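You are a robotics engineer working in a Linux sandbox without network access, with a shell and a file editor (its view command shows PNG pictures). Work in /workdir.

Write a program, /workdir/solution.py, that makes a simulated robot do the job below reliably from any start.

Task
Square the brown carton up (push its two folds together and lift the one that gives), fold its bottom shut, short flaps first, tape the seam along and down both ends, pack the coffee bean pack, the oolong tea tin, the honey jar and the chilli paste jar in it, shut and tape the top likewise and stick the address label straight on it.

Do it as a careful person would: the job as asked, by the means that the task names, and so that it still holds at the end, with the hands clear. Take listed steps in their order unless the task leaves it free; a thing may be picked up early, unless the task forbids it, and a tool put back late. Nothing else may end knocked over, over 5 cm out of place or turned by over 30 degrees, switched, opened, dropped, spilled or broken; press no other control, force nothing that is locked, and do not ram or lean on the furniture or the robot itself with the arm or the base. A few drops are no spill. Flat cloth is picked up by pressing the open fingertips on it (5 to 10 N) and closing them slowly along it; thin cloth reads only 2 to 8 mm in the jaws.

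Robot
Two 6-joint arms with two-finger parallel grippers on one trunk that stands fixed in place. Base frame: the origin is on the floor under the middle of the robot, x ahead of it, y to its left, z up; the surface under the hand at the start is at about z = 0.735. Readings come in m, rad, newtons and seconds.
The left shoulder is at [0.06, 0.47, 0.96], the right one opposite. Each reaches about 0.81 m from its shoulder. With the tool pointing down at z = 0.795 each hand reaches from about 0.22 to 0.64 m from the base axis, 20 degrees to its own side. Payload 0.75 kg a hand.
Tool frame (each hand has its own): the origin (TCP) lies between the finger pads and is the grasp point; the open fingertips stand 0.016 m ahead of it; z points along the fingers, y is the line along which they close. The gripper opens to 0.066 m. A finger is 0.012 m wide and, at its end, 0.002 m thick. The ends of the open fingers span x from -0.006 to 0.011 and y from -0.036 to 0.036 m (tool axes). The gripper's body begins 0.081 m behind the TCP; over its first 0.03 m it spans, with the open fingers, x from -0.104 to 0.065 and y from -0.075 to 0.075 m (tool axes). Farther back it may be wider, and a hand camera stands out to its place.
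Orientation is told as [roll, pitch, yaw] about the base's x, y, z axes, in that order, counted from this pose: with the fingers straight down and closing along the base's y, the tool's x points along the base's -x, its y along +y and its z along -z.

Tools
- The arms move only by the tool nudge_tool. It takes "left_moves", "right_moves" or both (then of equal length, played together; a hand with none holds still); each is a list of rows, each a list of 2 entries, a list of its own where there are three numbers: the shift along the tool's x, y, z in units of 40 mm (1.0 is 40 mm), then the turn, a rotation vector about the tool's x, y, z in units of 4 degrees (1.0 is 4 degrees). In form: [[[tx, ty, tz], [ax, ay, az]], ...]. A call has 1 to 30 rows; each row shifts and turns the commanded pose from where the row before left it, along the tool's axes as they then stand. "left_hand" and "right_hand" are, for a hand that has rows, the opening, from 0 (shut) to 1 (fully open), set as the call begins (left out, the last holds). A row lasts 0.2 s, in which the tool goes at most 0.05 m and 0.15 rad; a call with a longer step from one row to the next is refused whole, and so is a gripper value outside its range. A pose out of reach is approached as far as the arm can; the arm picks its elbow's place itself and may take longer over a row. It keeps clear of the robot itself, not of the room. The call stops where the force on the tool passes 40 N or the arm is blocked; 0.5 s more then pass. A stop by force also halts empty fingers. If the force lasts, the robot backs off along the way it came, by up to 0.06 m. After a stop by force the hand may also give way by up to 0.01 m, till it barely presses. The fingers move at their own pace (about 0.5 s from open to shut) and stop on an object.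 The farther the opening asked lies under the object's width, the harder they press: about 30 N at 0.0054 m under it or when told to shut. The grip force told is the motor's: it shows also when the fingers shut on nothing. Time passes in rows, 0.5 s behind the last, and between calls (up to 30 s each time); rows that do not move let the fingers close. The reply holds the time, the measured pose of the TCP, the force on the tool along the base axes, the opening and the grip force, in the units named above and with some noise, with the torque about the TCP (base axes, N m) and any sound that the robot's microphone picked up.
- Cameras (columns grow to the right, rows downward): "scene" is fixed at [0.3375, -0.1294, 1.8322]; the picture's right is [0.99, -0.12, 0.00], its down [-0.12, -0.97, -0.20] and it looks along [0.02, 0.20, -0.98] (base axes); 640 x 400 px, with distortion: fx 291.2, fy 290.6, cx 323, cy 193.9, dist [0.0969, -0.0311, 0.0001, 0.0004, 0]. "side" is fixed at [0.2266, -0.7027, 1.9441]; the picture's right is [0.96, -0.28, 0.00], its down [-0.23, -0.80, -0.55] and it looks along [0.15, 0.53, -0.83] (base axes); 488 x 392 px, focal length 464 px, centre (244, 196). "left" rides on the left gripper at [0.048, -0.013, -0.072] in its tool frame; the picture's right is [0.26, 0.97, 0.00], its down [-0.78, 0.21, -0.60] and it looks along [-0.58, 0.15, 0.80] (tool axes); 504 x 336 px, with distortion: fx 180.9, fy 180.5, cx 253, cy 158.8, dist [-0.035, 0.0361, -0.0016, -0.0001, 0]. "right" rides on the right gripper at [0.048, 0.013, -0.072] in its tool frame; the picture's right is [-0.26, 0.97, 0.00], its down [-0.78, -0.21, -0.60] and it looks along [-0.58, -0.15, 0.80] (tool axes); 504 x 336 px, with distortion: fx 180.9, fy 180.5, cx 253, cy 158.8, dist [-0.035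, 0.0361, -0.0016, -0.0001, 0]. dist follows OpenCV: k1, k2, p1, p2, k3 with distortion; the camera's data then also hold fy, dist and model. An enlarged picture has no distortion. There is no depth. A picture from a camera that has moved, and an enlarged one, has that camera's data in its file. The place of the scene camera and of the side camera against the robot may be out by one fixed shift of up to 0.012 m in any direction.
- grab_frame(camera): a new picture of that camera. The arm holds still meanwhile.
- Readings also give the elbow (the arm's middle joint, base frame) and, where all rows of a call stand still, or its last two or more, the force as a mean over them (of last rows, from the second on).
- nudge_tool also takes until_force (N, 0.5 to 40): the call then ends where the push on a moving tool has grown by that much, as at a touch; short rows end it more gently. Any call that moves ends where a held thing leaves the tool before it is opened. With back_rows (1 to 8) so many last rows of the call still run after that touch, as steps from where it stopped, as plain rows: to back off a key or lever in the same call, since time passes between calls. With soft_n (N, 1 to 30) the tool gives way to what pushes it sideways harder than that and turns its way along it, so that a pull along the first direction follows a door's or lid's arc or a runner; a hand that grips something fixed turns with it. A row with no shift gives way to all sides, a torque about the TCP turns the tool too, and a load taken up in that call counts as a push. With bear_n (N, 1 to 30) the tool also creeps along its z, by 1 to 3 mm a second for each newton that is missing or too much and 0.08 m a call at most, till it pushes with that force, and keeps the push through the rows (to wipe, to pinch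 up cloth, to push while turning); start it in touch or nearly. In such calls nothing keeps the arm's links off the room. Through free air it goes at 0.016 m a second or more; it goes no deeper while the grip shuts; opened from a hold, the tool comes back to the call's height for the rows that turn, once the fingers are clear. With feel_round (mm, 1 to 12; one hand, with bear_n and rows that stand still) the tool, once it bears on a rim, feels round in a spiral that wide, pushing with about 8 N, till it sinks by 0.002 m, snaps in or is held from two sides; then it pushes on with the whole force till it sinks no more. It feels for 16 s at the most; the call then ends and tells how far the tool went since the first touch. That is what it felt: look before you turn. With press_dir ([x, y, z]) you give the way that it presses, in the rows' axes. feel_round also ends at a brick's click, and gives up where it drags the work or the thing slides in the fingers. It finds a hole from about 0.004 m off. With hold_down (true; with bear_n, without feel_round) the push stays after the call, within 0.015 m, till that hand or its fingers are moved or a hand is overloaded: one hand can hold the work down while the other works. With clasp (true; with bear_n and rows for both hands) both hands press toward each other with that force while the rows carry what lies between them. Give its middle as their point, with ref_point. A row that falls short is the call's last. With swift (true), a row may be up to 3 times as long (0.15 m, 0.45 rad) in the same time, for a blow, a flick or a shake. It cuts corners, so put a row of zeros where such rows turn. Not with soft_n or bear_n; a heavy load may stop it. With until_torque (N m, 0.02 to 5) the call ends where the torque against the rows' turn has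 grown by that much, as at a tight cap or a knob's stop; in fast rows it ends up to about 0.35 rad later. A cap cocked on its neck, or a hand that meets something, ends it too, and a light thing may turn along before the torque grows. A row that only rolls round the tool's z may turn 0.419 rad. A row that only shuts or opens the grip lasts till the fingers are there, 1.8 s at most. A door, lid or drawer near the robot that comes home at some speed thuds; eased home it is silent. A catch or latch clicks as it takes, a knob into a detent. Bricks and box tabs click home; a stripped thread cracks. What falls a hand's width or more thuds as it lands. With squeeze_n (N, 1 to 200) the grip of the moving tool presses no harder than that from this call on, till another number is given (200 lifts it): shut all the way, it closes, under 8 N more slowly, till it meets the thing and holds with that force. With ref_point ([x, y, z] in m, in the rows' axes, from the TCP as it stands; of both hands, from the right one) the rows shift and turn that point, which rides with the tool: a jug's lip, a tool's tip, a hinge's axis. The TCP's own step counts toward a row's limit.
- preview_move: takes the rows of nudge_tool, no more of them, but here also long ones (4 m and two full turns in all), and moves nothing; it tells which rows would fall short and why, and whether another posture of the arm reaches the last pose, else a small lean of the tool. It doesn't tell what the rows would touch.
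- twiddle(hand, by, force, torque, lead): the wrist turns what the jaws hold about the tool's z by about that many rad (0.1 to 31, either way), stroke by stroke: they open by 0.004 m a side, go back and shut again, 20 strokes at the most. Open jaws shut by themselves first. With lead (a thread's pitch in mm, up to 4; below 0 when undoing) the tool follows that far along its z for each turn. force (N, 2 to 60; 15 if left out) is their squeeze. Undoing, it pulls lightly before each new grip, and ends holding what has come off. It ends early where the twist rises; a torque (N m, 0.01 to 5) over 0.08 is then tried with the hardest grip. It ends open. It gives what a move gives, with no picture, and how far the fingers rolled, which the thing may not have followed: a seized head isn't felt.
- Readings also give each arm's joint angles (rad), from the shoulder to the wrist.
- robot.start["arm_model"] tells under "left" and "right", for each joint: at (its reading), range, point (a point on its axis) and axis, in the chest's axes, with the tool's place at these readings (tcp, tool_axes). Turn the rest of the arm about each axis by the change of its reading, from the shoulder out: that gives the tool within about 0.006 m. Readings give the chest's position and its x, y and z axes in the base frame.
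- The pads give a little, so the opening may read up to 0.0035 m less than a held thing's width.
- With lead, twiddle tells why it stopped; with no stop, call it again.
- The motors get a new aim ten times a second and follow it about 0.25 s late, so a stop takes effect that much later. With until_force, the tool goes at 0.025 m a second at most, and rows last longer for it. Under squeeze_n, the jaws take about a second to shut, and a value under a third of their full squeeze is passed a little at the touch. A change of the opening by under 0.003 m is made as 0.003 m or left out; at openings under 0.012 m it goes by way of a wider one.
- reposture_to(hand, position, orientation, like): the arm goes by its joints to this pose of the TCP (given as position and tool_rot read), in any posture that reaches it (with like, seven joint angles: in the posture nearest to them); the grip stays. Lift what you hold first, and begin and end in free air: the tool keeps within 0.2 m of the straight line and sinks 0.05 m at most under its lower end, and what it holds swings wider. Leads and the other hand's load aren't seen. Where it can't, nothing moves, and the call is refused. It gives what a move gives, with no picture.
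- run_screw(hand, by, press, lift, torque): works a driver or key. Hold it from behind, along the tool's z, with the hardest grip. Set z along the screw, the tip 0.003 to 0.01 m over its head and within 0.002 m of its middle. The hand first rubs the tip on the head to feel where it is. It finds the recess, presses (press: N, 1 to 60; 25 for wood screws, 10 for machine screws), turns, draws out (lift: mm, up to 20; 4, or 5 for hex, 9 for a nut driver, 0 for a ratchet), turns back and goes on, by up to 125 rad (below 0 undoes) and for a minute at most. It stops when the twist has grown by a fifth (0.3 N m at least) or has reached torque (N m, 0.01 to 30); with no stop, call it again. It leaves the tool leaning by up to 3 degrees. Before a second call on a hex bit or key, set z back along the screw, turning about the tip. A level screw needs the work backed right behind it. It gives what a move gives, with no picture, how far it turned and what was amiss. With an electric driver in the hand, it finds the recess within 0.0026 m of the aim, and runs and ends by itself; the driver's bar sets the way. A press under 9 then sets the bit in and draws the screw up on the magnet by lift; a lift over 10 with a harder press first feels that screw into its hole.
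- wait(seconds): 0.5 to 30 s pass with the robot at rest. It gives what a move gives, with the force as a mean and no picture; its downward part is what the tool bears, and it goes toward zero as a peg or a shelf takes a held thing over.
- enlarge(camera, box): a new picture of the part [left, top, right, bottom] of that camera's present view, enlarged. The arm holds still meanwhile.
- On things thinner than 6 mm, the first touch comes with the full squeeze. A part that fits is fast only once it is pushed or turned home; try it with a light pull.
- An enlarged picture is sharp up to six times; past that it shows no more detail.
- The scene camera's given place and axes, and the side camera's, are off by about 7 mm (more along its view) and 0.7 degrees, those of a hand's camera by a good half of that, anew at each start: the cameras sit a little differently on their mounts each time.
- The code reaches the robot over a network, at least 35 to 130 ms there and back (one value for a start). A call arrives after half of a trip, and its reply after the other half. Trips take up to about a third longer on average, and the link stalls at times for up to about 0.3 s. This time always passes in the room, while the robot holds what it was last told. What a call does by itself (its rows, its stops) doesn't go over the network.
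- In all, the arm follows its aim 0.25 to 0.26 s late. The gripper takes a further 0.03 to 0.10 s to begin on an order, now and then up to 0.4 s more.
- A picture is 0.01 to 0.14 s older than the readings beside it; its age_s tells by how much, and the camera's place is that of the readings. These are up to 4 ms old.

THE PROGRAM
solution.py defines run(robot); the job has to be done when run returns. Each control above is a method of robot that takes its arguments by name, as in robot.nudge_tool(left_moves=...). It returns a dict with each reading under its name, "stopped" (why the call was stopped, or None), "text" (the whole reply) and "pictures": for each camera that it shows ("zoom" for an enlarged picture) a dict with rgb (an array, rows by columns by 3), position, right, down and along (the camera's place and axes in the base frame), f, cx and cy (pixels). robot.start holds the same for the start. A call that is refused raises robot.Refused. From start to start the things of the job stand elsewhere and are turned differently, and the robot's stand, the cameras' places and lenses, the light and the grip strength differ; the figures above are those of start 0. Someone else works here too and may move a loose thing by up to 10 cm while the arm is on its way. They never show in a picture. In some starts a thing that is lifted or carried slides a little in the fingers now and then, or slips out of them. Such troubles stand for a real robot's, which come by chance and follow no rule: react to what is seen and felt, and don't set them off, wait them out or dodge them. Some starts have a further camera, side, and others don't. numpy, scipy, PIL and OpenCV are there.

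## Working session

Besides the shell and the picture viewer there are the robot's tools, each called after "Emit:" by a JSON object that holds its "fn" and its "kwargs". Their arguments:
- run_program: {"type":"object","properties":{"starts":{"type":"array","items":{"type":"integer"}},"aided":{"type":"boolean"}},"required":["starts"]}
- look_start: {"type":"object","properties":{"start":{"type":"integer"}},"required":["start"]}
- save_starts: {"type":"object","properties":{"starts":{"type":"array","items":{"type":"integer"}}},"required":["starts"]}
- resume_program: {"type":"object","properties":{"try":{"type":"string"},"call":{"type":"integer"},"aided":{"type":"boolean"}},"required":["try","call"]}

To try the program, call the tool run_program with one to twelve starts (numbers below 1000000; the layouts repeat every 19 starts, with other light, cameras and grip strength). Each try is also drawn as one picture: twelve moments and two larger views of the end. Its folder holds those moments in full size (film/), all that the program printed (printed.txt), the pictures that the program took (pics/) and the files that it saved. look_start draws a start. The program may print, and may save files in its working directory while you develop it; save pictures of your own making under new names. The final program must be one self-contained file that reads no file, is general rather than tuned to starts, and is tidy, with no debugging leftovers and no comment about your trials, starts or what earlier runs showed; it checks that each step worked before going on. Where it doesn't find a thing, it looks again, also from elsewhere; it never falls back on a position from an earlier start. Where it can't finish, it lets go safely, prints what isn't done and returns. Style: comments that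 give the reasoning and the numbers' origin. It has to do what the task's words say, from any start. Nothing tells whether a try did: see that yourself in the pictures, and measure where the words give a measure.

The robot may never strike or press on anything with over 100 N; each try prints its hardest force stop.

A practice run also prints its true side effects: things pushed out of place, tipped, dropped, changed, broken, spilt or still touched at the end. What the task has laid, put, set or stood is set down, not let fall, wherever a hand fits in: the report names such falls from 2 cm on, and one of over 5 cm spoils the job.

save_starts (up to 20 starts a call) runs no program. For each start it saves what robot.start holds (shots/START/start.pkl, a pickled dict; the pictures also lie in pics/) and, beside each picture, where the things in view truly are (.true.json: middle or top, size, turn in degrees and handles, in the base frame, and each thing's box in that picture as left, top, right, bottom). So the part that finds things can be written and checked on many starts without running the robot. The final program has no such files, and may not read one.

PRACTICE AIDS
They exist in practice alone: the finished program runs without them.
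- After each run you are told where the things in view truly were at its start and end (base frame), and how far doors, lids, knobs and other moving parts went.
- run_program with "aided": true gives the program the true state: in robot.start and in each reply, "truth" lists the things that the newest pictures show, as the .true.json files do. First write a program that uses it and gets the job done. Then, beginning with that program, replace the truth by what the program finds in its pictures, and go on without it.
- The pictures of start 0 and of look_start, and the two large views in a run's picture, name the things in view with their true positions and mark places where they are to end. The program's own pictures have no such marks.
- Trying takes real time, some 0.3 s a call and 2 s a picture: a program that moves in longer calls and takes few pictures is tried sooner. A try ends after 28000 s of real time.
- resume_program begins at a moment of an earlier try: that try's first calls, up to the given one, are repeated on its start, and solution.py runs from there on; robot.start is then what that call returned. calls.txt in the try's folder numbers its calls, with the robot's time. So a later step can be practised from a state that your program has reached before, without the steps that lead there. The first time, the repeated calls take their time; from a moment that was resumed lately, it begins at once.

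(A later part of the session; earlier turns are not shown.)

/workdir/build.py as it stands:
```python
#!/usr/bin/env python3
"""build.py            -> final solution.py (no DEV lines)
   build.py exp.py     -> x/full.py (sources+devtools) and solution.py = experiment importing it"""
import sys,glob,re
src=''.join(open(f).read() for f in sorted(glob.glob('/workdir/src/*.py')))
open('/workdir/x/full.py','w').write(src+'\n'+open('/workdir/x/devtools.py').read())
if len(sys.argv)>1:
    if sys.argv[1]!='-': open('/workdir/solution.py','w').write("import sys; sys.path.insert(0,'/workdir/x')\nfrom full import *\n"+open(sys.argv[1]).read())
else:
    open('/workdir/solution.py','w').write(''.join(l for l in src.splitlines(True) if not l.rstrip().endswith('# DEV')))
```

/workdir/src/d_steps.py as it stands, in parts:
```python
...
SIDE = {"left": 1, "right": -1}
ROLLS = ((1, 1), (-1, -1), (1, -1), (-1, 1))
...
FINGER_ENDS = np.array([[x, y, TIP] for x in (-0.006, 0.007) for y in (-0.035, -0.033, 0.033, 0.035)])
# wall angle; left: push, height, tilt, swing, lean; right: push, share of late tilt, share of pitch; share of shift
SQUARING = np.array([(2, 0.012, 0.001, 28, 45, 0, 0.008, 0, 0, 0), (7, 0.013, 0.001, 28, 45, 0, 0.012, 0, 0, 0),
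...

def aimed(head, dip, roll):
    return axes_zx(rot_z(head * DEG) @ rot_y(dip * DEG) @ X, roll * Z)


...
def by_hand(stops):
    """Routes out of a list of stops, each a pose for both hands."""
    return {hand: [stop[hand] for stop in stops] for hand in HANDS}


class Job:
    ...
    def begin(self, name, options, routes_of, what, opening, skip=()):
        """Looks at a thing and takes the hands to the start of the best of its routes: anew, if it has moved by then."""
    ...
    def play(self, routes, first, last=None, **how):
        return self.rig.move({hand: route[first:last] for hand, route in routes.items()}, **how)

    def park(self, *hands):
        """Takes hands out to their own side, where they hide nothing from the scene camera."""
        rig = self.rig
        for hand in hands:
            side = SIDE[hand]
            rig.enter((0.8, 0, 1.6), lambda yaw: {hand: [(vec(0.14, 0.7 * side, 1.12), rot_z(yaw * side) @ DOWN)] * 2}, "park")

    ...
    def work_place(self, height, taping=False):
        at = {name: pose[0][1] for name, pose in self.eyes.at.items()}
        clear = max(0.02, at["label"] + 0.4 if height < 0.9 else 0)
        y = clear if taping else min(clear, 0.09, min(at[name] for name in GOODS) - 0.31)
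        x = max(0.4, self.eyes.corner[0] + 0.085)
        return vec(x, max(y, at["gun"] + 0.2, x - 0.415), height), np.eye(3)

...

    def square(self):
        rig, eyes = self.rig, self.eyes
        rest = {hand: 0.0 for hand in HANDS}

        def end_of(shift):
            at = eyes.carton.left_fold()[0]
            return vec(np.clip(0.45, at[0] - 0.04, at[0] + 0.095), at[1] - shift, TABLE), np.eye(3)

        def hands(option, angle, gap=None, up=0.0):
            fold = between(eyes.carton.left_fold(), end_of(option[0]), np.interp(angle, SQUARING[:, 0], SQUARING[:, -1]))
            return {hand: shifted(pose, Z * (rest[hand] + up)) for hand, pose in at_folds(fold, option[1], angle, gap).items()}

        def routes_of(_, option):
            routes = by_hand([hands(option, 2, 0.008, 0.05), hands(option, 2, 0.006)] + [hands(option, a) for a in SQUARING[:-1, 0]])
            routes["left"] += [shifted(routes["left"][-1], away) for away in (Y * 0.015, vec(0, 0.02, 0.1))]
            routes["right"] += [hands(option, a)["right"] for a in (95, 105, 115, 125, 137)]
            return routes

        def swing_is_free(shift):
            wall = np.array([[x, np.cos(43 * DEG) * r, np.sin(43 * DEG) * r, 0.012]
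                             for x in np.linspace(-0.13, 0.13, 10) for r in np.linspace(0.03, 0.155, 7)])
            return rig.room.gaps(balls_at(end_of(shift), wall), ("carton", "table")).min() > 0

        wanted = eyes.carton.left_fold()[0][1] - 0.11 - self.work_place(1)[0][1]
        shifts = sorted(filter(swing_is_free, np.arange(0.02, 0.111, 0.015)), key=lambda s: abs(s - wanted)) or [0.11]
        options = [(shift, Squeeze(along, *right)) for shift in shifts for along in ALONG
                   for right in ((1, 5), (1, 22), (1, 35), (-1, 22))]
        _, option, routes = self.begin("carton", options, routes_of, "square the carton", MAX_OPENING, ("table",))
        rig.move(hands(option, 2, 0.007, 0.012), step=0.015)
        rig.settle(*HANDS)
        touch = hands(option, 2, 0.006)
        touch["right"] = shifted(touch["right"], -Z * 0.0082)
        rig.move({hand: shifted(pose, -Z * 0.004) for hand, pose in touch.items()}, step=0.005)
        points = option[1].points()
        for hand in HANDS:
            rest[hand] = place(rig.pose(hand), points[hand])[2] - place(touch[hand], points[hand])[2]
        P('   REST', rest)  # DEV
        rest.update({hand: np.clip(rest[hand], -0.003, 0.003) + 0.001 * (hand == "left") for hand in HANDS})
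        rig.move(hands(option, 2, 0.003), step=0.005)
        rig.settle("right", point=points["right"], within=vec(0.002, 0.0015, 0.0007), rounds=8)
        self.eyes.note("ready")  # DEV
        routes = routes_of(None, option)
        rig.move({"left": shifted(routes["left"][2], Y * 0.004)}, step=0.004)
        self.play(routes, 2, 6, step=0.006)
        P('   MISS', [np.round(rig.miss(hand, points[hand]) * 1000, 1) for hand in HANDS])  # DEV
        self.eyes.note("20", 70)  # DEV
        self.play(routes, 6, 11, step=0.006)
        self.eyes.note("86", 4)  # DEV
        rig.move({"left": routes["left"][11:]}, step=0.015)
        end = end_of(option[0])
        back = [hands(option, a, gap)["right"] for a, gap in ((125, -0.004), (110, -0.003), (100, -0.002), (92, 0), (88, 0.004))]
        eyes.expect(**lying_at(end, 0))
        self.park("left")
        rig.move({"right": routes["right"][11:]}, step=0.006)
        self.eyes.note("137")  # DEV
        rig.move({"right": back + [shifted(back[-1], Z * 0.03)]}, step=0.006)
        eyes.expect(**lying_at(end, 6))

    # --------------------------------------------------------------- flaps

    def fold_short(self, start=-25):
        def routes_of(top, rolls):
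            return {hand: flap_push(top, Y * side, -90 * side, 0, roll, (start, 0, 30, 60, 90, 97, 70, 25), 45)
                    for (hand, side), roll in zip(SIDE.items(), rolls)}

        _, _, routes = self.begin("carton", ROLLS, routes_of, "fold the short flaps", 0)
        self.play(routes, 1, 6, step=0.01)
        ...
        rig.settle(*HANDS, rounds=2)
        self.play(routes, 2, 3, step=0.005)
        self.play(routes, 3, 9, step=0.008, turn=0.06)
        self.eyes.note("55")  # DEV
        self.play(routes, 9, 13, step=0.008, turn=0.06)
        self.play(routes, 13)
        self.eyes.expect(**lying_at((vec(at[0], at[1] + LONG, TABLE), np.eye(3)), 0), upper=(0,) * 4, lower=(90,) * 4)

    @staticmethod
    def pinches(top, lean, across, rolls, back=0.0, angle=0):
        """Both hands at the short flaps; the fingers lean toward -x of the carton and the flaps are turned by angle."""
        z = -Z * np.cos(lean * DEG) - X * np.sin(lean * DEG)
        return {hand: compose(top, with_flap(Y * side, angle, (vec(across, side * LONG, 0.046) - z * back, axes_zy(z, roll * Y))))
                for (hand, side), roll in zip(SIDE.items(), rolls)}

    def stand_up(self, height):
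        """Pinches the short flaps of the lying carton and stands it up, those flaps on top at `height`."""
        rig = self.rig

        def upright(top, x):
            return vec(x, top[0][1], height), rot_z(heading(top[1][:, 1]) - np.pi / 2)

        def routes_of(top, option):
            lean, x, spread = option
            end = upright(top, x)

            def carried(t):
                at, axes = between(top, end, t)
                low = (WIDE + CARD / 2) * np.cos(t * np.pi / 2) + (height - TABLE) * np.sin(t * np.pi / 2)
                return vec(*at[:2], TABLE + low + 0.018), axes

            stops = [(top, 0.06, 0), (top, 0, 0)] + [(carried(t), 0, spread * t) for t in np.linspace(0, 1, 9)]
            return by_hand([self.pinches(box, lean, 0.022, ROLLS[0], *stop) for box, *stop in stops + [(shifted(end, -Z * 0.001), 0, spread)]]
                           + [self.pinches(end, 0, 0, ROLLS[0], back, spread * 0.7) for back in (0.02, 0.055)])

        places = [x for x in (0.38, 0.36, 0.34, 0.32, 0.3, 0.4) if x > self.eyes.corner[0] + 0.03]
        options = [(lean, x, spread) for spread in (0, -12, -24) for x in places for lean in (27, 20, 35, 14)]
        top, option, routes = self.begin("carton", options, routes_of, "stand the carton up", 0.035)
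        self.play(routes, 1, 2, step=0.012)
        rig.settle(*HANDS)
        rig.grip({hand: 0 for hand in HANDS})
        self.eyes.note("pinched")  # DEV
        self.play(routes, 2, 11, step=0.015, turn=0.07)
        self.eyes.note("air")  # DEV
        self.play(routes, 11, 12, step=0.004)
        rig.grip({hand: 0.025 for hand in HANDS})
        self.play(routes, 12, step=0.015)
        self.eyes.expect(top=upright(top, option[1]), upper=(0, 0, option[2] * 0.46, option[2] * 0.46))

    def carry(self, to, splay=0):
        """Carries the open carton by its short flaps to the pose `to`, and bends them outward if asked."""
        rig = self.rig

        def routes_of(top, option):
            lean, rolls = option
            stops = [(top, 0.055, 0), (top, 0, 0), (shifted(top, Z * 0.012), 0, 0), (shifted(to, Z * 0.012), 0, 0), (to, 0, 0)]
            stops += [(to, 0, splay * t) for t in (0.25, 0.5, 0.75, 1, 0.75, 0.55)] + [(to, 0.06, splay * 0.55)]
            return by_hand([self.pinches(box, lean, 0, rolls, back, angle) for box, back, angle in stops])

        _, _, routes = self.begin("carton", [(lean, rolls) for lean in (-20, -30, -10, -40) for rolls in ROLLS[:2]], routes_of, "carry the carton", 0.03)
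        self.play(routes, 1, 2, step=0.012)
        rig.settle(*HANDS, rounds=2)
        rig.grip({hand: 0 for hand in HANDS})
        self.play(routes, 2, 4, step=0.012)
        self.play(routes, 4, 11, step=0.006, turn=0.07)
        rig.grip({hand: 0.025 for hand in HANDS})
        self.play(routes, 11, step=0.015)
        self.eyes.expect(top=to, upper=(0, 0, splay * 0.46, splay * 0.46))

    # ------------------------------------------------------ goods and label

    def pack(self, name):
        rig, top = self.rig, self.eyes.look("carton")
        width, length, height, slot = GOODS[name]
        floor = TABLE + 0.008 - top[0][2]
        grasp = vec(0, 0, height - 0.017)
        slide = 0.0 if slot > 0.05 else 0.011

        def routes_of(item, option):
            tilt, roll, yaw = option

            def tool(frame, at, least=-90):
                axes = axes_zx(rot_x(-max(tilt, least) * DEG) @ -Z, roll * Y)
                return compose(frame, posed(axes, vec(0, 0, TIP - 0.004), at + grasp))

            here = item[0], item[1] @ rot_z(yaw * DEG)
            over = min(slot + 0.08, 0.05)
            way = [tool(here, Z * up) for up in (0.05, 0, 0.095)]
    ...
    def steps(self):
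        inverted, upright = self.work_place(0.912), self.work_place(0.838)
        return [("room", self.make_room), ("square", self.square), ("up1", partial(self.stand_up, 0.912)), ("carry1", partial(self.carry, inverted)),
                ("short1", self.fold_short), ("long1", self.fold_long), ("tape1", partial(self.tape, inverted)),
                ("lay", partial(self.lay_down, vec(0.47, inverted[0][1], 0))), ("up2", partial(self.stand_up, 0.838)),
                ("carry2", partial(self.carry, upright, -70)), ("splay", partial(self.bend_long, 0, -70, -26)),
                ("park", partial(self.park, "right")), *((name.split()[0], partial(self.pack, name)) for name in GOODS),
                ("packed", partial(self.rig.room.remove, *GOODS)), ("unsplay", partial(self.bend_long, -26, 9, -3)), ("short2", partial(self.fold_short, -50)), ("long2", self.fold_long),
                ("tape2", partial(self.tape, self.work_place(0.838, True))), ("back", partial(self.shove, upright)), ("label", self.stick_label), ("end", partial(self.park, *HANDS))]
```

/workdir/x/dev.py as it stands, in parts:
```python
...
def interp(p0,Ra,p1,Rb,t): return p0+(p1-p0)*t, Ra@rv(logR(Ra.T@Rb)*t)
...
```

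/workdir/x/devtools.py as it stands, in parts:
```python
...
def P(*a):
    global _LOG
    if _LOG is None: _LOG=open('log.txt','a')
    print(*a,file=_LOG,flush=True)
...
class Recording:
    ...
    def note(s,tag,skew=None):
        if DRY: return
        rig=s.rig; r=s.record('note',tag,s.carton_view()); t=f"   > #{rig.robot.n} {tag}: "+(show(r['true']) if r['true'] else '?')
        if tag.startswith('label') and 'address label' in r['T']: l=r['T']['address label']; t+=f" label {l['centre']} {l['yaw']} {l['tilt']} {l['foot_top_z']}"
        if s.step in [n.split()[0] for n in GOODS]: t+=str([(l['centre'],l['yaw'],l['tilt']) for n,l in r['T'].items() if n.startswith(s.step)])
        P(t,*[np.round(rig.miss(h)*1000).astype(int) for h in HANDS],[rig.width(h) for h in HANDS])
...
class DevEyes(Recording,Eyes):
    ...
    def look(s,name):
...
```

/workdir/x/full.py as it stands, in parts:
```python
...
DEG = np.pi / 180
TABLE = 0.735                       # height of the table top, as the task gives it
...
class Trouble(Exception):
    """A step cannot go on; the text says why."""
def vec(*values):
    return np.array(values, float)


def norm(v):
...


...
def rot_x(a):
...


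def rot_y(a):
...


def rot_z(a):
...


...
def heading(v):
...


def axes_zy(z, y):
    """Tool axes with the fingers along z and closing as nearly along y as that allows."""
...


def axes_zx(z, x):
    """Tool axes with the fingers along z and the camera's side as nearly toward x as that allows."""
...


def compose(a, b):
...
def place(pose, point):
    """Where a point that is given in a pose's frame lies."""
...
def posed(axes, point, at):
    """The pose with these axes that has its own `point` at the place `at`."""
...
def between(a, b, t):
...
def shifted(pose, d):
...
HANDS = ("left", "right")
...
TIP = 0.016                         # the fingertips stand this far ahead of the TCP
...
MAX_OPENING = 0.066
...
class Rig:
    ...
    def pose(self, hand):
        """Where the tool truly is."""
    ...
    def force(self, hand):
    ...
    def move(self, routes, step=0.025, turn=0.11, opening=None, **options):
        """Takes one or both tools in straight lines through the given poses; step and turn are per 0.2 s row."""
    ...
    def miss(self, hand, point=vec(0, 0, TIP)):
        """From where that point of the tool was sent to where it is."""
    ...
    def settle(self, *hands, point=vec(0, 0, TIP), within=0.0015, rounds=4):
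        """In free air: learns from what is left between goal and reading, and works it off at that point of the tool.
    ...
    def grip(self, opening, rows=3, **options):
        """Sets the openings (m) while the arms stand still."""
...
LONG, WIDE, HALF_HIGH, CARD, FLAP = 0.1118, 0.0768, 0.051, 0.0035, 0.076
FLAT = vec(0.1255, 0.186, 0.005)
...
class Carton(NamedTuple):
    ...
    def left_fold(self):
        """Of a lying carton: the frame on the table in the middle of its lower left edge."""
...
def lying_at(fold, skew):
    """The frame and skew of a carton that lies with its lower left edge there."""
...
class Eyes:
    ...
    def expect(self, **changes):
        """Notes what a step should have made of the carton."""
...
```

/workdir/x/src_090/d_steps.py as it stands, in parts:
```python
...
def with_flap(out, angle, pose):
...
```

```bash
cd /workdir && cat x/devtools.py; cat dry; cat e1.py
```

```text
# appended after the sources in dev builds
import pickle,json,os,time,sys,glob,copy,traceback
np.set_printoptions(precision=4,suppress=True,linewidth=190)
_LOG=None
QUIET=[True]
DRY=bool(os.environ.get('DRY'))
def P(*a):
    global _LOG
    if _LOG is None: _LOG=open('log.txt','a')
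    print(*a,file=_LOG,flush=True)
def log_move(rig,hands,tag=None):
    r=rig.reading
    extra=[l for l in r['text'].split('\n') if not l.startswith(('time','left_','right_','chest','left joints','right joints','stops so far')) and l]
    if tag: extra.append(tag)
    if QUIET[0] and not extra: return
    if extra and all(e.startswith('heard') for e in extra) and QUIET[0]: P(f'   #{rig.robot.n}',*extra); return
    for h in hands:
        (p,R),(gp,gR)=rig.pose(h),rig.goal(h)
        P(f"#{rig.robot.n} t={r['time']} {h[0]} {np.round(gp,3)} e{np.round((p-gp)*1000).astype(int)} r{np.round(rotvec(R@gR.T)/DEG,1)} F{rig.force(h)} w{r[h+'_width']} {r[h+'_finger_force']} q{np.round(rig.joints(h),2)}")
    if extra: P('   !!',[f.name for f in traceback.extract_stack()[:-1] if f.name in Job.__dict__ or f.name in('travel','swing','settle')][-3:],extra)
_M=[1]
def log_choice(what,best): _M[0]=best[0]; P('   CHOICE',what,round(best[0],2),best[1] and np.round(best[1][0],3) if isinstance(best[1] and best[1][0],float) else str(best[1] and best[1][0]).replace('np.float64',''))
FRAME=[0,0,0]
def mine(t):
    t=dict(t); R=rot_z(FRAME[0]*DEG); f=lambda p:[round(float(v),4) for v in R@vec(*p)+vec(FRAME[1],FRAME[2],0)]
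    for k in('centre','pivot','top'):
        if k in t: t[k]=f(t[k])
    if 'handles' in t: t['handles']=[f(p) for p in t['handles']]
    if 'yaw' in t: t['yaw']=round(t['yaw']+FRAME[0],1)
    return t
class Counted:
    def __init__(s,robot,n=0): s._r=robot; s.n=n; s.start=robot.start; s.Refused=robot.Refused; s.truth={}; s._t(robot.start)
    def _t(s,r):
        if r.get('truth'): s.truth={t['name'].replace('brown carton ',''):mine(t) for t in r['truth']}
    def __getattr__(s,k):
        f=getattr(s._r,k)
        def g(**kw):
            r=f(**kw); s.n+=1; s._t(r); return r
        return g
def truths(start):
    tr={}
    for f in glob.glob(f'/workdir/shots/{start%19}/pics/*.true.json')+glob.glob(f'/workdir/shots/{start%19+19}/pics/*.true.json'):
        d=json.load(open(f))
        for t in (d if isinstance(d,list) else d.get('things',d)): tr[t['name']]=t
    return {n:mine(t) for n,t in tr.items()}
def true_pose(T,name):
    "pose in my conventions of gun, label, flat carton, goods"
    t=T.get({'gun':'red tape gun','label':'address label','carton':'brown carton'}.get(name,name))
    if not t: return None
    c=vec(*t['centre']); R=rot_z((t['yaw']+(90 if name in('label','carton') else 0))*DEG)
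    if name=='gun': return c-R@vec(-.036,-.0095,0),R
    if name=='carton': return vec(*(c+R@vec(0,-.075,0))[:2],TABLE+FLAT[2]),R
    return (c,R) if name=='label' else (c-Z*GOODS[name][2]/2,R)
def true_carton(T,guess):
    "the true carton in the frame nearest to the guess, and which flaps were listed"
    th=next((T[n]['now'] if n!='back wall' else 180-T[n]['now'] for n in('left wall','right wall','back wall') if n in T),90-guess.skew)*DEG
    up=vec(np.cos(th),0,np.sin(th))*WIDE
    loc={'brown carton':-up,'back wall':up,'left wall':-X*LONG,'right wall':X*LONG}
    for e,s in(('bottom',-1),('top',1)):
        for n,p in(('front',Y*s*.051-up),('back',Y*s*.051+up),('left',vec(-LONG,s*.046,0)),('right',vec(LONG,s*.046,0))): loc[f'{n} {e} flap']=p
    names=[n for n in loc if n in T]
    A=np.array([loc[n] for n in names]);B=np.array([T[n]['pivot' if 'flap' in n else 'centre'] for n in names])
    if len(A)<3 or np.linalg.svd(A-A.mean(0))[1][1]<.02: return None,None
    R=Rotation.align_vectors(B-B.mean(0),A-A.mean(0))[0].as_matrix(); c=B.mean(0)-R@A.mean(0)
    axes=min((np.c_[np.cross(R[:,0]*a,R[:,1]*b),R[:,0]*a,R[:,1]*b] for a in(1,-1) for b in(1,-1)),key=lambda m:norm(rotvec(m.T@guess.top[1])))
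    d=axes.T@R@up; ang=[list(guess.upper),list(guess.lower)]; known=np.zeros((2,4),bool)
    for n in names:
        if 'flap' in n:
            p=axes.T@R@loc[n]; e=int(p[2]<0); i=(0 if p[0]>0 else 1) if n[0] in 'fb' else (2 if p[1]>0 else 3); ang[e][i]=round(T[n]['now'],1); known[e,i]=True
    return Carton((c+axes[:,2]*HALF_HIGH,axes),np.arctan2(-d[1]*np.sign(d[0]),abs(d[0]))/DEG,tuple(ang[0]),tuple(ang[1])),known
def show(c):
    z=c.top[1][:,2]
    return f"{np.round(c.top[0],3)} yaw {heading(c.top[1][:,1])/DEG-90:.1f} tilt {np.arccos(np.clip(z[2],-1,1))/DEG:.0f} skew {c.skew:.0f} up {np.round(c.upper).astype(int)} low {np.round(c.lower).astype(int)}"
def gunpose(rig,grasp,hand='right'):
    "grasp (tool in gun frame) refitted from the truth"
    g=rig.robot.truth.get('red tape gun')
    if not g: P('   (no gun truth)'); return grasp
    tool=rig.pose(hand)
    def mk(x): return grasp[0]+vec(x[0],0,x[1]),rot_y(x[2])@grasp[1]@rot(vec(x[3],0,x[4]))
    def res(x):
        G=compose(tool,invert(mk(x)))
        return np.r_[place(G,vec(-.036,-.0095,0))-g['centre'],place(G,vec(-.128,-.026,0))-g['handles'][0],x[:2]*.2,x[3:]*.01]
    f=least_squares(res,np.zeros(5)); out=mk(f.x); z=out[1][:,2]
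    P('   GUN phi',round(np.arctan2(z[0],-z[2])/DEG,1),'at',out[0],'wobble',np.round(f.x[3:]/DEG,1),'res',np.round(f.fun[:6]*1000),'w',rig.width(hand))
    return out
def pack_view(v):
    v=copy.copy(v); v.rgb=cv2.imencode('.jpg',v.rgb,[cv2.IMWRITE_JPEG_QUALITY,96,cv2.IMWRITE_JPEG_SAMPLING_FACTOR,cv2.IMWRITE_JPEG_SAMPLING_FACTOR_444])[1]; return v
def records(path):
    out=[]
    with open(path+'/rec.pkl','rb') as f:
        while True:
            try: out.append(pickle.load(f))
            except EOFError: return out
def unpack(r):
    v=copy.copy(r['view']); v.rgb=cv2.imdecode(v.rgb,1); return v
class Recording:
    "mix-in: notes, records and checkpoints"
    step=''
    def record(s,kind,name,view,**more):
        rig=s.rig; T=rig.robot.truth; true,known=true_carton(T,s.carton) if T else (None,None)
        r=dict(kind=kind,name=name,step=s.step,n=rig.robot.n,view=pack_view(view),T=T,guess=s.carton,true=true,known=known,at=dict(s.at),wood=s.wood,
               tools={h:rig.pose(h) for h in HANDS},q={h:rig.joints(h)+rig.arms[h].offset for h in HANDS},w={h:rig.width(h) for h in HANDS},load=len(rig.arms['right'].load),**more)
        with open('rec.pkl','ab') as f: pickle.dump(r,f)
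        return r
    def carton_view(s): return s.cameras.zoom(place(s.carton.top,-Z*.04),.24)
    def note(s,tag,skew=None):
        if DRY: return
        rig=s.rig; r=s.record('note',tag,s.carton_view()); t=f"   > #{rig.robot.n} {tag}: "+(show(r['true']) if r['true'] else '?')
        if tag.startswith('label') and 'address label' in r['T']: l=r['T']['address label']; t+=f" label {l['centre']} {l['yaw']} {l['tilt']} {l['foot_top_z']}"
        if s.step in [n.split()[0] for n in GOODS]: t+=str([(l['centre'],l['yaw'],l['tilt']) for n,l in r['T'].items() if n.startswith(s.step)])
        P(t,*[np.round(rig.miss(h)*1000).astype(int) for h in HANDS],[rig.width(h) for h in HANDS])
        if skew is not None and r['true'] and abs(r['true'].skew-skew)>15: raise Trouble('DEV: not opened')
    def stage(s,name):
        if DRY: return
        job=s.job; rb=s.rig.robot; s.rig.robot=None
        pickle.dump((job,rb.n,list(FRAME)),open(f'ck_{name}.pkl','wb')); s.rig.robot=rb; P('CK',name,rb.n,'t',s.rig.reading['time'])
class DevEyes(Recording,Eyes):
    "carton and held gun from the truth, the rest by sight"
    def carton_truth(s,r):
        true=r['true']
        if true is None:
            T=dict(r['T'])
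            for cam in('side','scene'): s.rig.robot.grab_frame(camera=cam); T.update(s.rig.robot.truth)
            true=true_carton(T,s.carton)[0]
        return true
    def level(s,c):
        yaw=heading(c.top[1][:,1])-np.pi/2
        return c._replace(top=(c.top[0],rot_z(yaw)@(np.eye(3) if c.top[1][2,2]>.7 else rot_y(-np.pi/2))))
    def look(s,name):
        if DRY: return s.carton.top if name=='carton' else s.at[name]
        if name=='carton' and s.carton.skew<80:
            true=s.carton_truth(s.record('look',name,s.carton_view())); d=(true.top[0]-s.carton.top[0])*1000
            P('   CARTON',show(true),'off',np.round(d).astype(int))
            z=true.top[1][:,2]@s.carton.top[1][:,2]
            if z<.95 or abs(true.skew)>25 or np.abs(np.subtract(true.upper,s.carton.upper)).max()>32: raise Trouble('DEV: carton is not as expected: '+show(s.carton))
            s.carton=s.level(true); return s.expect()
        near=s.at[name][0]; reach={"carton":0.3,"gun":0.24}.get(name,0.17); v=s.cameras.zoom(near,reach); r=s.record('look',name,v)
        score,pose=s.FINDERS[name]([v],s.wood,near,(reach,reach+.05)); t=true_pose(r['T'],name)
        err=t and np.round(np.r_[(pose[0]-t[0])[:2]*1000,wrap(heading(pose[1][:,0])-heading(t[1][:,0]),np.pi)/DEG],1)
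        P('   LOOK',name,round(score,2),pose[0],'moved',np.round((pose[0]-near)*1000),'err',err)
        if t and norm(err[:2])>5: pose=t; P('   !! sight is off; truth taken')
        s.enter(name,pose); return s.carton.top if name=='carton' else pose
    def moved(s,name):
        if DRY: return False
        if name=='carton':
            r=s.record('moved',name,s.carton_view()); true=s.carton_truth(r); d=apart(true.top,s.carton.top)
        else:
            r=s.record('moved',name,s.cameras.zoom(s.at[name][0],.24 if name=='gun' else .17)); T=dict(r['T'])
            T.update(s.record('hand',name,s.cameras.from_hand('left' if name in GOODS else 'right')[0])['T']); t=true_pose(T,name)
            d=(norm((t[0]-s.at[name][0])[:2]),0) if t else (0,0)
        if d[0]>.012 or d[1]>.12: P('   !! MOVED',name,np.round(d,3)); return True
    def gun_in_hand(s,grasp):
        if DRY: return GUN_GRASP[0],rot_y(-float(os.environ.get('PHI',27))*DEG)@GUN_GRASP[1]
        v=s.cameras.from_hand('right')[0]; out=gunpose(s.rig,grasp); s.record('gun','gun',v,grasp=out,before=grasp); return out
def fit_frame(eyes):
    eyes.rig.robot.grab_frame(camera='scene'); T=eyes.rig.robot.truth
    pairs=[(true_pose(T,n)[0][:2],p[0][:2]) for n,p in eyes.at.items() if true_pose(T,n)]; a,b=map(np.array,zip(*pairs))
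    f=least_squares(lambda x:(a@rot_z(x[0]*DEG)[:2,:2].T+x[1:]-b).ravel()*1000,np.zeros(3),loss='soft_l1'); FRAME[:]=f.x; P('FRAME',f.x,'res',np.round(f.fun))
def new_job(robot,kind=DevEyes,cache=True):
    if DRY:
        rig=Rig(Counted(robot)); eyes=kind(rig); job=eyes.job=Job(rig,eyes)
        rig.room.things,eyes.at,eyes.corner,eyes.carton=pickle.load(open(f'/workdir/x/lay/{robot.number%19}.pkl','rb')); job.park(*HANDS); return job
    rig=Rig(Counted(robot)); eyes=kind(rig); job=eyes.job=Job(rig,eyes); c=eyes.cameras
    f='/workdir/x/cache/%s.pkl'%'_'.join('%.4f'%v for v in c.given.pose[0])
    if cache and os.path.exists(f):
        c.scene_error,c.mount_error,arms=pickle.load(open(f,'rb'))
        for h in HANDS: rig.arms[h].offset,rig.arms[h].base=arms[h]
        rig.room.put("all", BASE, (vec(0.6, 0, 0.78), vec(0.6, 1, 0.05)), (vec(0.8, 0, 0.87), vec(0.17, 0.8, 0.17)),(vec(0.8, 0.8, 1), vec(0.31, 0.29, 1)))
        job.park(*HANDS); rig.room.remove('all'); eyes.take_stock()
    else:
        job.get_ready()
        out=(c.scene_error,c.mount_error,{h:(rig.arms[h].offset,rig.arms[h].base) for h in HANDS})
        try: pickle.dump(out,open(f,'wb'))
        except OSError: pickle.dump(out,open('cache_'+os.path.basename(f),'wb'))
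    if robot.start.get('truth'): fit_frame(eyes)
    eyes.stage('ready'); return job
def resume(robot,run,name,kind=None):
    job,n,FRAME[:]=pickle.load(open(f'/workdir/runs/{run}/ck_{name}.pkl','rb'))
    job.rig.robot=Counted(robot,n); Fake.rig=job.rig
    if kind: job.eyes.__class__=kind
    return job
def go(job,first=None,last=None):
    steps=job.steps(); names=[n for n,_ in steps]
    for name,step in steps[names.index(first) if first else 0:names.index(last)+1 if last else None]:
        job.eyes.step=name; P('STEP',name)
        try: step()
        except Trouble as e:
            P('TROUBLE',name,e); job.eyes.note('trouble')
            if DRY: print('TROUBLE',name,e)
            return False
        job.eyes.stage(name)
    job.eyes.note('end'); return True
class Fake:
    "kinematic stand-in for dry runs of experiments"
    Refused=type('Refused',(Exception,),{})
    def __init__(s,start):
        s.number=start; s.start=pickle.load(open(f'/workdir/shots/{start%19}/start.pkl','rb')); s.start.pop('truth',0)
        s.r=dict(s.start); s.r['text']=''; s.r['stopped']=None; s.rows=0
    def _go(s,**kw):
        for h in HANDS:
            s.r[h+'_joint angles']=np.insert(Fake.rig.arms[h].goal,2,0); s.r[h+'_position']=forward(h,Fake.rig.arms[h].goal)[0]
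            if h+'_hand' in kw: s.r[h+'_width']=kw[h+'_hand']*MAX_OPENING
        s.rows+=max(len(kw.get('left_moves',[])),len(kw.get('right_moves',[])))+3
        return dict(s.r)
    nudge_tool=reposture_to=wait=_go
_init=Rig.__init__
def _init2(s,*a): _init(s,*a); Fake.rig=s
Rig.__init__=_init2
_track=Arm.track
def _track2(s,poses,start):
    out=_track(s,poses,start)
    if out is None and sys._getframe(1).f_code.co_name=='move':
        for i,p in enumerate(poses):
            q=s.solve(p,start)
            if q is None or slack(q)<.04 or np.abs(q-start).max()>.7: P('TRACK FAIL',s.hand,i,len(poses),p[0],'z',p[1][:,2],'q',q,'from',start); break
            start=q
    return out
Arm.track=_track2
_choose=Rig.choose
def explain(s,options,routes_of,what,skip,opening):
    best=None; reach={}
    for o in options:
        routes=routes_of(o); sk=tuple(skip)+tuple(routes); ms={h:s.merit(h,r,sk,opening) for h,r in routes.items()}; m=min(v[0] for v in ms.values())
        m-=.01*sum(not postures(h,p) for h,r in routes.items() for p in r)
        if best is None or m>best[0]: best=m,o,routes,ms,sk
    m,o,routes,ms,sk=best; out=f'WHY {what} {m:.2f} {o}'.replace('np.float64','')
    for hand,(mm,tr) in ms.items():
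        if tr is None: out+=f' | {hand} no track '+str([round(max(map(slack,postures(hand,p)),default=-9),2) for p in routes[hand]])
        elif mm<1:
            B=np.array([s.arms[hand].balls(q,s.width(hand) if opening is None else opening) for q in tr]); g={n:s.room.gaps(B,[k for k in s.room.things if k!=n]) for n in s.room.things if n not in sk}
            k=int(np.argmin([slack(q) for q in tr]))
            out+=f' | {hand} slack {slack(tr[k]):.2f} @{k}/{len(tr)} '+(str(np.round(tr[k],1)) if slack(tr[k])<.2 else '')+' '.join(f'{n[:6]} {v.min()*1000:.0f}@{v.min(1).argmin()} b{v.min(0).argmin()}' for n,v in g.items() if v.min()<.012)
    P(out)
    if DRY: print(out)
def _choose2(s,options,routes_of,what,skip=(),opening=None,least=-0.4):
    try: out=_choose(s,options,routes_of,what,skip,opening,least)
    except Trouble:
        explain(s,options,routes_of,what,skip,opening)
        raise
    if os.environ.get('WHY') and os.environ['WHY'] in what and _M[0]<.6: explain(s,[out[0]],routes_of,what,skip,opening)
    return out
Rig.choose=_choose2
#!/bin/bash
# dry START... : kinematic dry run of solution.py; logs in /tmp/dry/START/log.txt
one() { mkdir -p /tmp/dry/$1; cd /tmp/dry/$1; rm -f *; DRY=1 OMP_NUM_THREADS=1 python3 -c "
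import runpy,sys,time; sys.path.insert(0,'/workdir/x'); import full
t=time.time(); f=full.Fake($1); runpy.run_path('/workdir/solution.py')['run'](f)
low=[' '.join(l.split()[1:]) for l in open('log.txt') if 'CHOICE' in l and ' 1.0 ' not in l]
print('layout $1 sim %d s cpu %d s'%(f.rows*.2,time.time()-t),'; '.join(l.split(' (')[0] for l in low))" 2>&1 | tail -${T:-4} | cut -c1-${C:-400}; }
export -f one; printf '%s\n' "$@" | xargs -P2 -I{} bash -c 'one {}'
def run(robot):
    job=new_job(robot); go(job,None,os.environ.get('LAST'))
```

```bash
cd /workdir && cp -r src x/src_092 && python3 - <<'EOF'
import re
p='src/d_steps.py'; s=open(p).read()
a=s.index('# wall angle; left: push'); b=s.index('def aimed(')
s=s[:a]+'''# wall angle; left: push, height, roll, tilt, swing, lean; right: push, share of late tilt, share of pitch; share of shift
SQUARING = np.array([(2, 0.009, 0, -15, 28, 45, 0, 0.003, 0, 0, 0),
                     (7, 0.016, 0, -15, 28, 45, 0, 0.010, 0, 0, 0),
                     (12, 0.022, 0, -15, 28, 45, 0, 0.016, 0, 0, 0),
                     (20, 0.021, 0, -15, 28, 45, 0, 0.015, 0, 0, 0),
                     (30, 0.008, 0.003, -8, 28, 60, 4, 0.009, 0, 0, 0.1),
                     (45, 0.004, 0.005, 0, 22, 85, 18, 0.007, 0, 0.2, 0.42),
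                     (60, 0.002, 0.005, 0, 10, 90, 28, 0.006, 0.2, 0.5, 0.72),
                     (75, 0, 0.005, 0, 0, 90, 35, 0.005, 0.5, 0.8, 1),
                     (88, -0.001, 0.005, 0, 0, 90, 40, 0.003, 0.8, 1, 1)])
ALONG = 0, -0.03, 0.03


class Squeeze(NamedTuple):
    """One way to take the carton by its folds."""
    along: float        # where along the folds
    roll: int = 1       # which way round the right hand is
    tilt: float = 15    # how far it ends up tilted

    def points(self):
        return {"left": vec(-0.005, 0.033, TIP), "right": vec(0, -0.033 * self.roll, TIP)}


def at_folds(fold, way, angle, gap=None):
    push, low, roll, tilt, swing, lean, right_push, late, pitched, _ = (np.interp(angle, SQUARING[:, 0], column) for column in SQUARING.T[1:])
    points = way.points()
    across = rot_z(-swing * DEG) @ -Y
    axes = rot_x(-lean * DEG) @ axes_zy(across * np.tan(tilt * DEG) - Z, -across) @ rot_y(roll * DEG)
    at = vec(way.along, -push if gap is None else gap, low - ((FINGER_ENDS - points["left"]) @ axes[2]).min())
    left = compose(fold, posed(axes, points["left"], at))
    axes = rot_y(-25 * pitched * DEG) @ axes_zx(Y * np.tan((15 + (way.tilt - 15) * late) * DEG) - Z, -X * way.roll)
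    reach = 0.15 - right_push if gap is None else 0.152 + gap
    at = vec(way.along, -0.22, CARD) + rot_x(-angle * DEG) @ -Y * reach
    return {"left": left, "right": compose(fold, posed(axes, points["right"], at))}


'''+s[b:]
a=s.index('    def square(self):'); b=s.index('    # --------------------------------------------------------------- flaps')
s=s[:a]+'''    def square(self):
        for higher in (0, -0.001, 0.0005, 0, -0.001, 0):
            self.eyes.look("carton")
            if self.eyes.carton.skew < 45:
                return
            self.squeeze(higher)
            self.park(*HANDS)
        raise Trouble("the carton does not open")

    def squeeze(self, higher):
        rig, eyes = self.rig, self.eyes
        raised = {hand: 0.0 for hand in HANDS}
        start = 90 - eyes.carton.skew
        angles = [a for a in SQUARING[:, 0] if a > start + 1]

        def end_of(shift):
            at = eyes.carton.left_fold()[0]
            return vec(np.clip(0.45, at[0] - 0.04, at[0] + 0.095), at[1] - shift, TABLE), np.eye(3)

        def hands(option, angle, gap=None, up=0.0, share=None):
            shares = np.interp((start, angle), SQUARING[:, 0], SQUARING[:, -1])
            fold = between(eyes.carton.left_fold(), end_of(option[0]), share or (shares[1] - shares[0]) / (1 - shares[0]))
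            return {hand: shifted(pose, Z * (raised[hand] + up)) for hand, pose in at_folds(fold, option[1], angle, gap).items()}

        def routes_of(_, option):
            routes = by_hand([hands(option, start, 0.008, 0.05), hands(option, start, 0.006)] + [hands(option, a) for a in angles])
            routes["left"] += [shifted(routes["left"][-1], away) for away in (0 * Y, 0 * Y, Y * 0.004, Y * 0.015, vec(0, 0.02, 0.06))]
            routes["right"] += [hands(option, *stop, 1)["right"] for stop in ((80, -0.004, 0), (70, -0.001, 0), (60, 0.003, 0), (50, 0.008, 0), (50, 0.008, 0.06))]
            return routes

        wanted = eyes.carton.left_fold()[0][1] - 0.15 - self.work_place(1)[0][1]
        options = [(shift, Squeeze(along, *right)) for shift in sorted(np.arange(0.02, 0.1, 0.015), key=lambda s: abs(s - wanted))
                   for along in ALONG for right in ((1, 10), (1, 22), (-1, 15))]
        _, option, _ = self.begin("carton", options, routes_of, "square the carton", MAX_OPENING, ("table",))
        points = option[1].points()

        def span():
            return norm(np.subtract(*(place(rig.pose(hand), points[hand]) for hand in HANDS)))

        rig.move(hands(option, start, 0.007, 0.012), step=0.015)
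        rig.settle(*HANDS)
        if start < 4:
            touch = hands(option, start, 0.006)
            touch["right"] = shifted(touch["right"], -Z * 0.0082)
            rig.move({hand: shifted(pose, -Z * 0.004) for hand, pose in touch.items()}, step=0.005)
            for hand, more in (("left", -0.001), ("right", higher)):
                raised[hand] = np.clip(place(rig.pose(hand), points[hand])[2] - place(touch[hand], points[hand])[2], -0.003, 0.003) + more
            P('   REST', raised)  # DEV
            rig.move(hands(option, start, 0.003), step=0.005)
            rig.settle("right", point=points["right"], within=vec(0.002, 0.0015, 0.0007), rounds=8)
            rig.move({"left": hands(option, start, -0.007)["left"]}, step=0.004)
            rig.move(hands(option, start), step=0.004)
            flat = span()
            P('   FLAT', round(flat * 1000, 1), [np.round(rig.miss(hand, points[hand]) * 1000, 1) for hand in HANDS])  # DEV
            held = flat > 0.361 and rig.move(by_hand([hands(option, a) for a in angles[:3]]), step=0.005)
            P('   SPAN', round(span() * 1000, 1), [np.round(rig.miss(hand, points[hand]) * 1000, 1) for hand in HANDS], [rig.force(hand) for hand in HANDS])  # DEV
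            self.eyes.note("20")  # DEV
            if not held or not 0.002 < flat - span() < 0.012:
                rig.move(by_hand([hands(option, *stop) for stop in ((12, -0.008), (1, -0.005), (2, 0.006), (2, 0.008, 0.05))]), step=0.006)
                return
            first = 5
        else:
            raised["right"] = -min(0.006, 0.0026 * start - 0.005)
            rig.move(hands(option, start, 0.003), step=0.005)
            first = 2
        routes = routes_of(None, option)
        self.play(routes, first, -5, step=0.006)
        self.eyes.note("88")  # DEV
        self.play(routes, -5, step=0.008)
        eyes.expect(**lying_at(end_of(option[0]), 33))

'''+s[b:]
a=s.index('    @staticmethod\n    def pinches'); b=s.index('    # ------------------------------------------------------ goods and label')
s=s[:a]+'''    @staticmethod
    def pinches(top, skew, lean, across, rolls, back=0.0, angle=0):
        """Both hands at the short flaps; the fingers lean toward -x of the carton and the flaps are turned by angle."""
        z = -Z * np.cos(lean * DEG) - X * np.sin(lean * DEG)
        return {hand: compose(compose(top, posed(rot_z(-skew * DEG), Y * side * LONG, Y * side * LONG)),
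                              with_flap(Y * side, angle, (vec(across, side * LONG, 0.046) - z * back, axes_zy(z, roll * Y))))
                for (hand, side), roll in zip(SIDE.items(), rolls)}

    def stand_up(self, height):
        """Pinches the short flaps of the lying carton and stands it up, those flaps on top at `height`."""
        rig = self.rig

        def upright(top, x):
            return vec(x, top[0][1], height), rot_z(heading(top[1][:, 1]) - np.pi / 2)

        def routes_of(top, option):
            lean, x, spread = option
            end, skew = upright(top, x), self.eyes.carton.skew

            def carried(t):
                at, axes = between(top, end, t)
                low = (top[0][2] - TABLE) * np.cos(t * np.pi / 2) + (height - TABLE) * np.sin(t * np.pi / 2)
                return vec(*at[:2], TABLE + low + 0.018), axes

            stops = [(top, 0.06, 0), (top, 0, 0)] + [(carried(t), 0, spread * t) for t in np.linspace(0, 1, 9)]
            return by_hand([self.pinches(box, skew, lean, 0.022, ROLLS[0], *stop) for box, *stop in stops + [(shifted(end, -Z * 0.001), 0, spread)]]
                           + [self.pinches(end, skew, 0, 0, ROLLS[0], back, spread * 0.7) for back in (0.02, 0.055)])

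        places = [x for x in (0.38, 0.36, 0.34, 0.32, 0.3, 0.4) if x > self.eyes.corner[0] + 0.03]
        options = [(lean, x, spread) for spread in (0, -12, -24) for x in places for lean in (27, 20, 35, 14)]
        top, option, routes = self.begin("carton", options, routes_of, "stand the carton up", 0.035)
        self.play(routes, 1, 2, step=0.012)
        rig.settle(*HANDS)
        rig.grip({hand: 0 for hand in HANDS})
        self.eyes.note("pinched")  # DEV
        self.play(routes, 2, 11, step=0.015, turn=0.07)
        self.eyes.note("air")  # DEV
        self.play(routes, 11, 12, step=0.004)
        rig.grip({hand: 0.025 for hand in HANDS})
        self.play(routes, 12, step=0.015)
        self.eyes.expect(top=upright(top, option[1]), upper=(0, 0, option[2] * 0.46, option[2] * 0.46))

    def carry(self, to, splay=0, shear=0):
        """Carries the open carton by its short flaps to the pose `to`; shears it there or bends them outward if asked."""
        rig = self.rig

        def routes_of(top, option):
            lean, rolls, spin = option
            skew, over = self.eyes.carton.skew, shifted(to, Z * 0.012)
            stops = [(top, skew, 0.055, 0), (top, skew, 0, 0), (shifted(top, Z * 0.012), skew, 0, 0)]
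            stops += [(between(stops[2][0], over, t), skew * (1 - t), 0, 0) for t in (0.5, 1)]
            stops += [((over[0], rot_z(shear * t * spin * DEG) @ over[1]), shear * t, 0, 0) for t in (0.33, 0.67, 1, 0.67, 0.33, 0)]
            stops += [(to, 0, 0, splay * t) for t in (0, 0.25, 0.5, 0.75, 1, 0.75, 0.55)] + [(to, 0, 0.06, splay * 0.55)]
            return by_hand([self.pinches(box, skewed, lean, 0, rolls, back, angle) for box, skewed, back, angle in stops])

        options = [(lean, rolls, spin) for spin in (0, 0.4) for lean in (-20, -30, -10, -40) for rolls in ROLLS]
        _, _, routes = self.begin("carton", options, routes_of, "carry the carton", 0.03)
        self.play(routes, 1, 2, step=0.012)
        rig.settle(*HANDS, rounds=2)
        rig.grip({hand: 0 for hand in HANDS})
        self.play(routes, 2, 5, step=0.012, turn=0.07)
        self.eyes.note("0")  # DEV
        if shear:
            self.play(routes, 5, 8, step=0.012, turn=0.07)
            self.eyes.note("sheared")  # DEV
            self.play(routes, 8, 11, step=0.012, turn=0.07)
        self.play(routes, 11, 18 if splay else 12, step=0.006, turn=0.07)
        rig.grip({hand: 0.025 for hand in HANDS})
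        self.play(routes, 18, step=0.015)
        self.eyes.expect(top=to, skew=0, upper=(0, 0, splay * 0.46, splay * 0.46))

'''+s[b:]
s=s.replace('("carry1", partial(self.carry, inverted))','("carry1", partial(self.carry, inverted, 0, -52))')
open(p,'w').write(s)
p='x/devtools.py'; s=open(p).read()
s=s.replace("abs(true.skew)>25 or","abs(true.skew-s.carton.skew)>25 and s.step!='square' or")
s=s.replace("""        if name=='carton' and s.carton.skew<80:
            true=""","""        if name=='carton' and s.step=='square':
            s.rig.robot.grab_frame(camera='scene'); T=s.rig.robot.truth; th=next((T[n]['now'] if n!='back wall' else 180-T[n]['now'] for n in('left wall','right wall','back wall') if n in T),2)
            if th>4 or s.carton.skew<80: s.carton=s.carton._replace(skew=90-th)
        if name=='carton' and s.carton.skew<86:
            true=""")
open(p,'w').write(s)
EOF
./build.py e1.py && time LAST=carry1 WHY=carton ./dry $(seq 0 18)
```

```text
TROUBLE square the carton does not open
layout 0 sim 180 s cpu 0 s 
TROUBLE square the carton does not open
layout 1 sim 177 s cpu 0 s 
TROUBLE square the carton does not open
layout 3 sim 203 s cpu 4 s 
TROUBLE square the carton does not open
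layout 2 sim 206 s cpu 4 s square the carton 0.95; square the carton 0.95; square the carton 0.95; square the carton 0.95; square the carton 0.95; square the carton 0.95
TROUBLE square the carton does not open
layout 5 sim 180 s cpu 0 s 
TROUBLE square the carton does not open
layout 4 sim 252 s cpu 1 s 
TROUBLE square the carton does not open
layout 7 sim 176 s cpu 0 s 
TROUBLE square the carton does not open
layout 8 sim 213 s cpu 1 s 
TROUBLE square the carton does not open
layout 6 sim 204 s cpu 3 s slide the flat carton 0.8
TROUBLE square the carton does not open
layout 9 sim 210 s cpu 1 s 
TROUBLE square the carton does not open
layout 10 sim 180 s cpu 0 s 
TROUBLE square the carton does not open
layout 12 sim 181 s cpu 0 s 
TROUBLE square the carton does not open
layout 11 sim 206 s cpu 1 s 
TROUBLE square the carton does not open
layout 13 sim 181 s cpu 0 s 
TROUBLE square the carton does not open
layout 14 sim 181 s cpu 0 s 
TROUBLE square the carton does not open
layout 15 sim 206 s cpu 1 s 
TROUBLE square the carton does not open
layout 16 sim 203 s cpu 1 s 
TROUBLE square the carton does not open
layout 18 sim 203 s cpu 1 s 
TROUBLE square the carton does not open
layout 17 sim 208 s cpu 2 s 
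real	0m20.343s
user	0m38.288s
sys	0m1.275s
```

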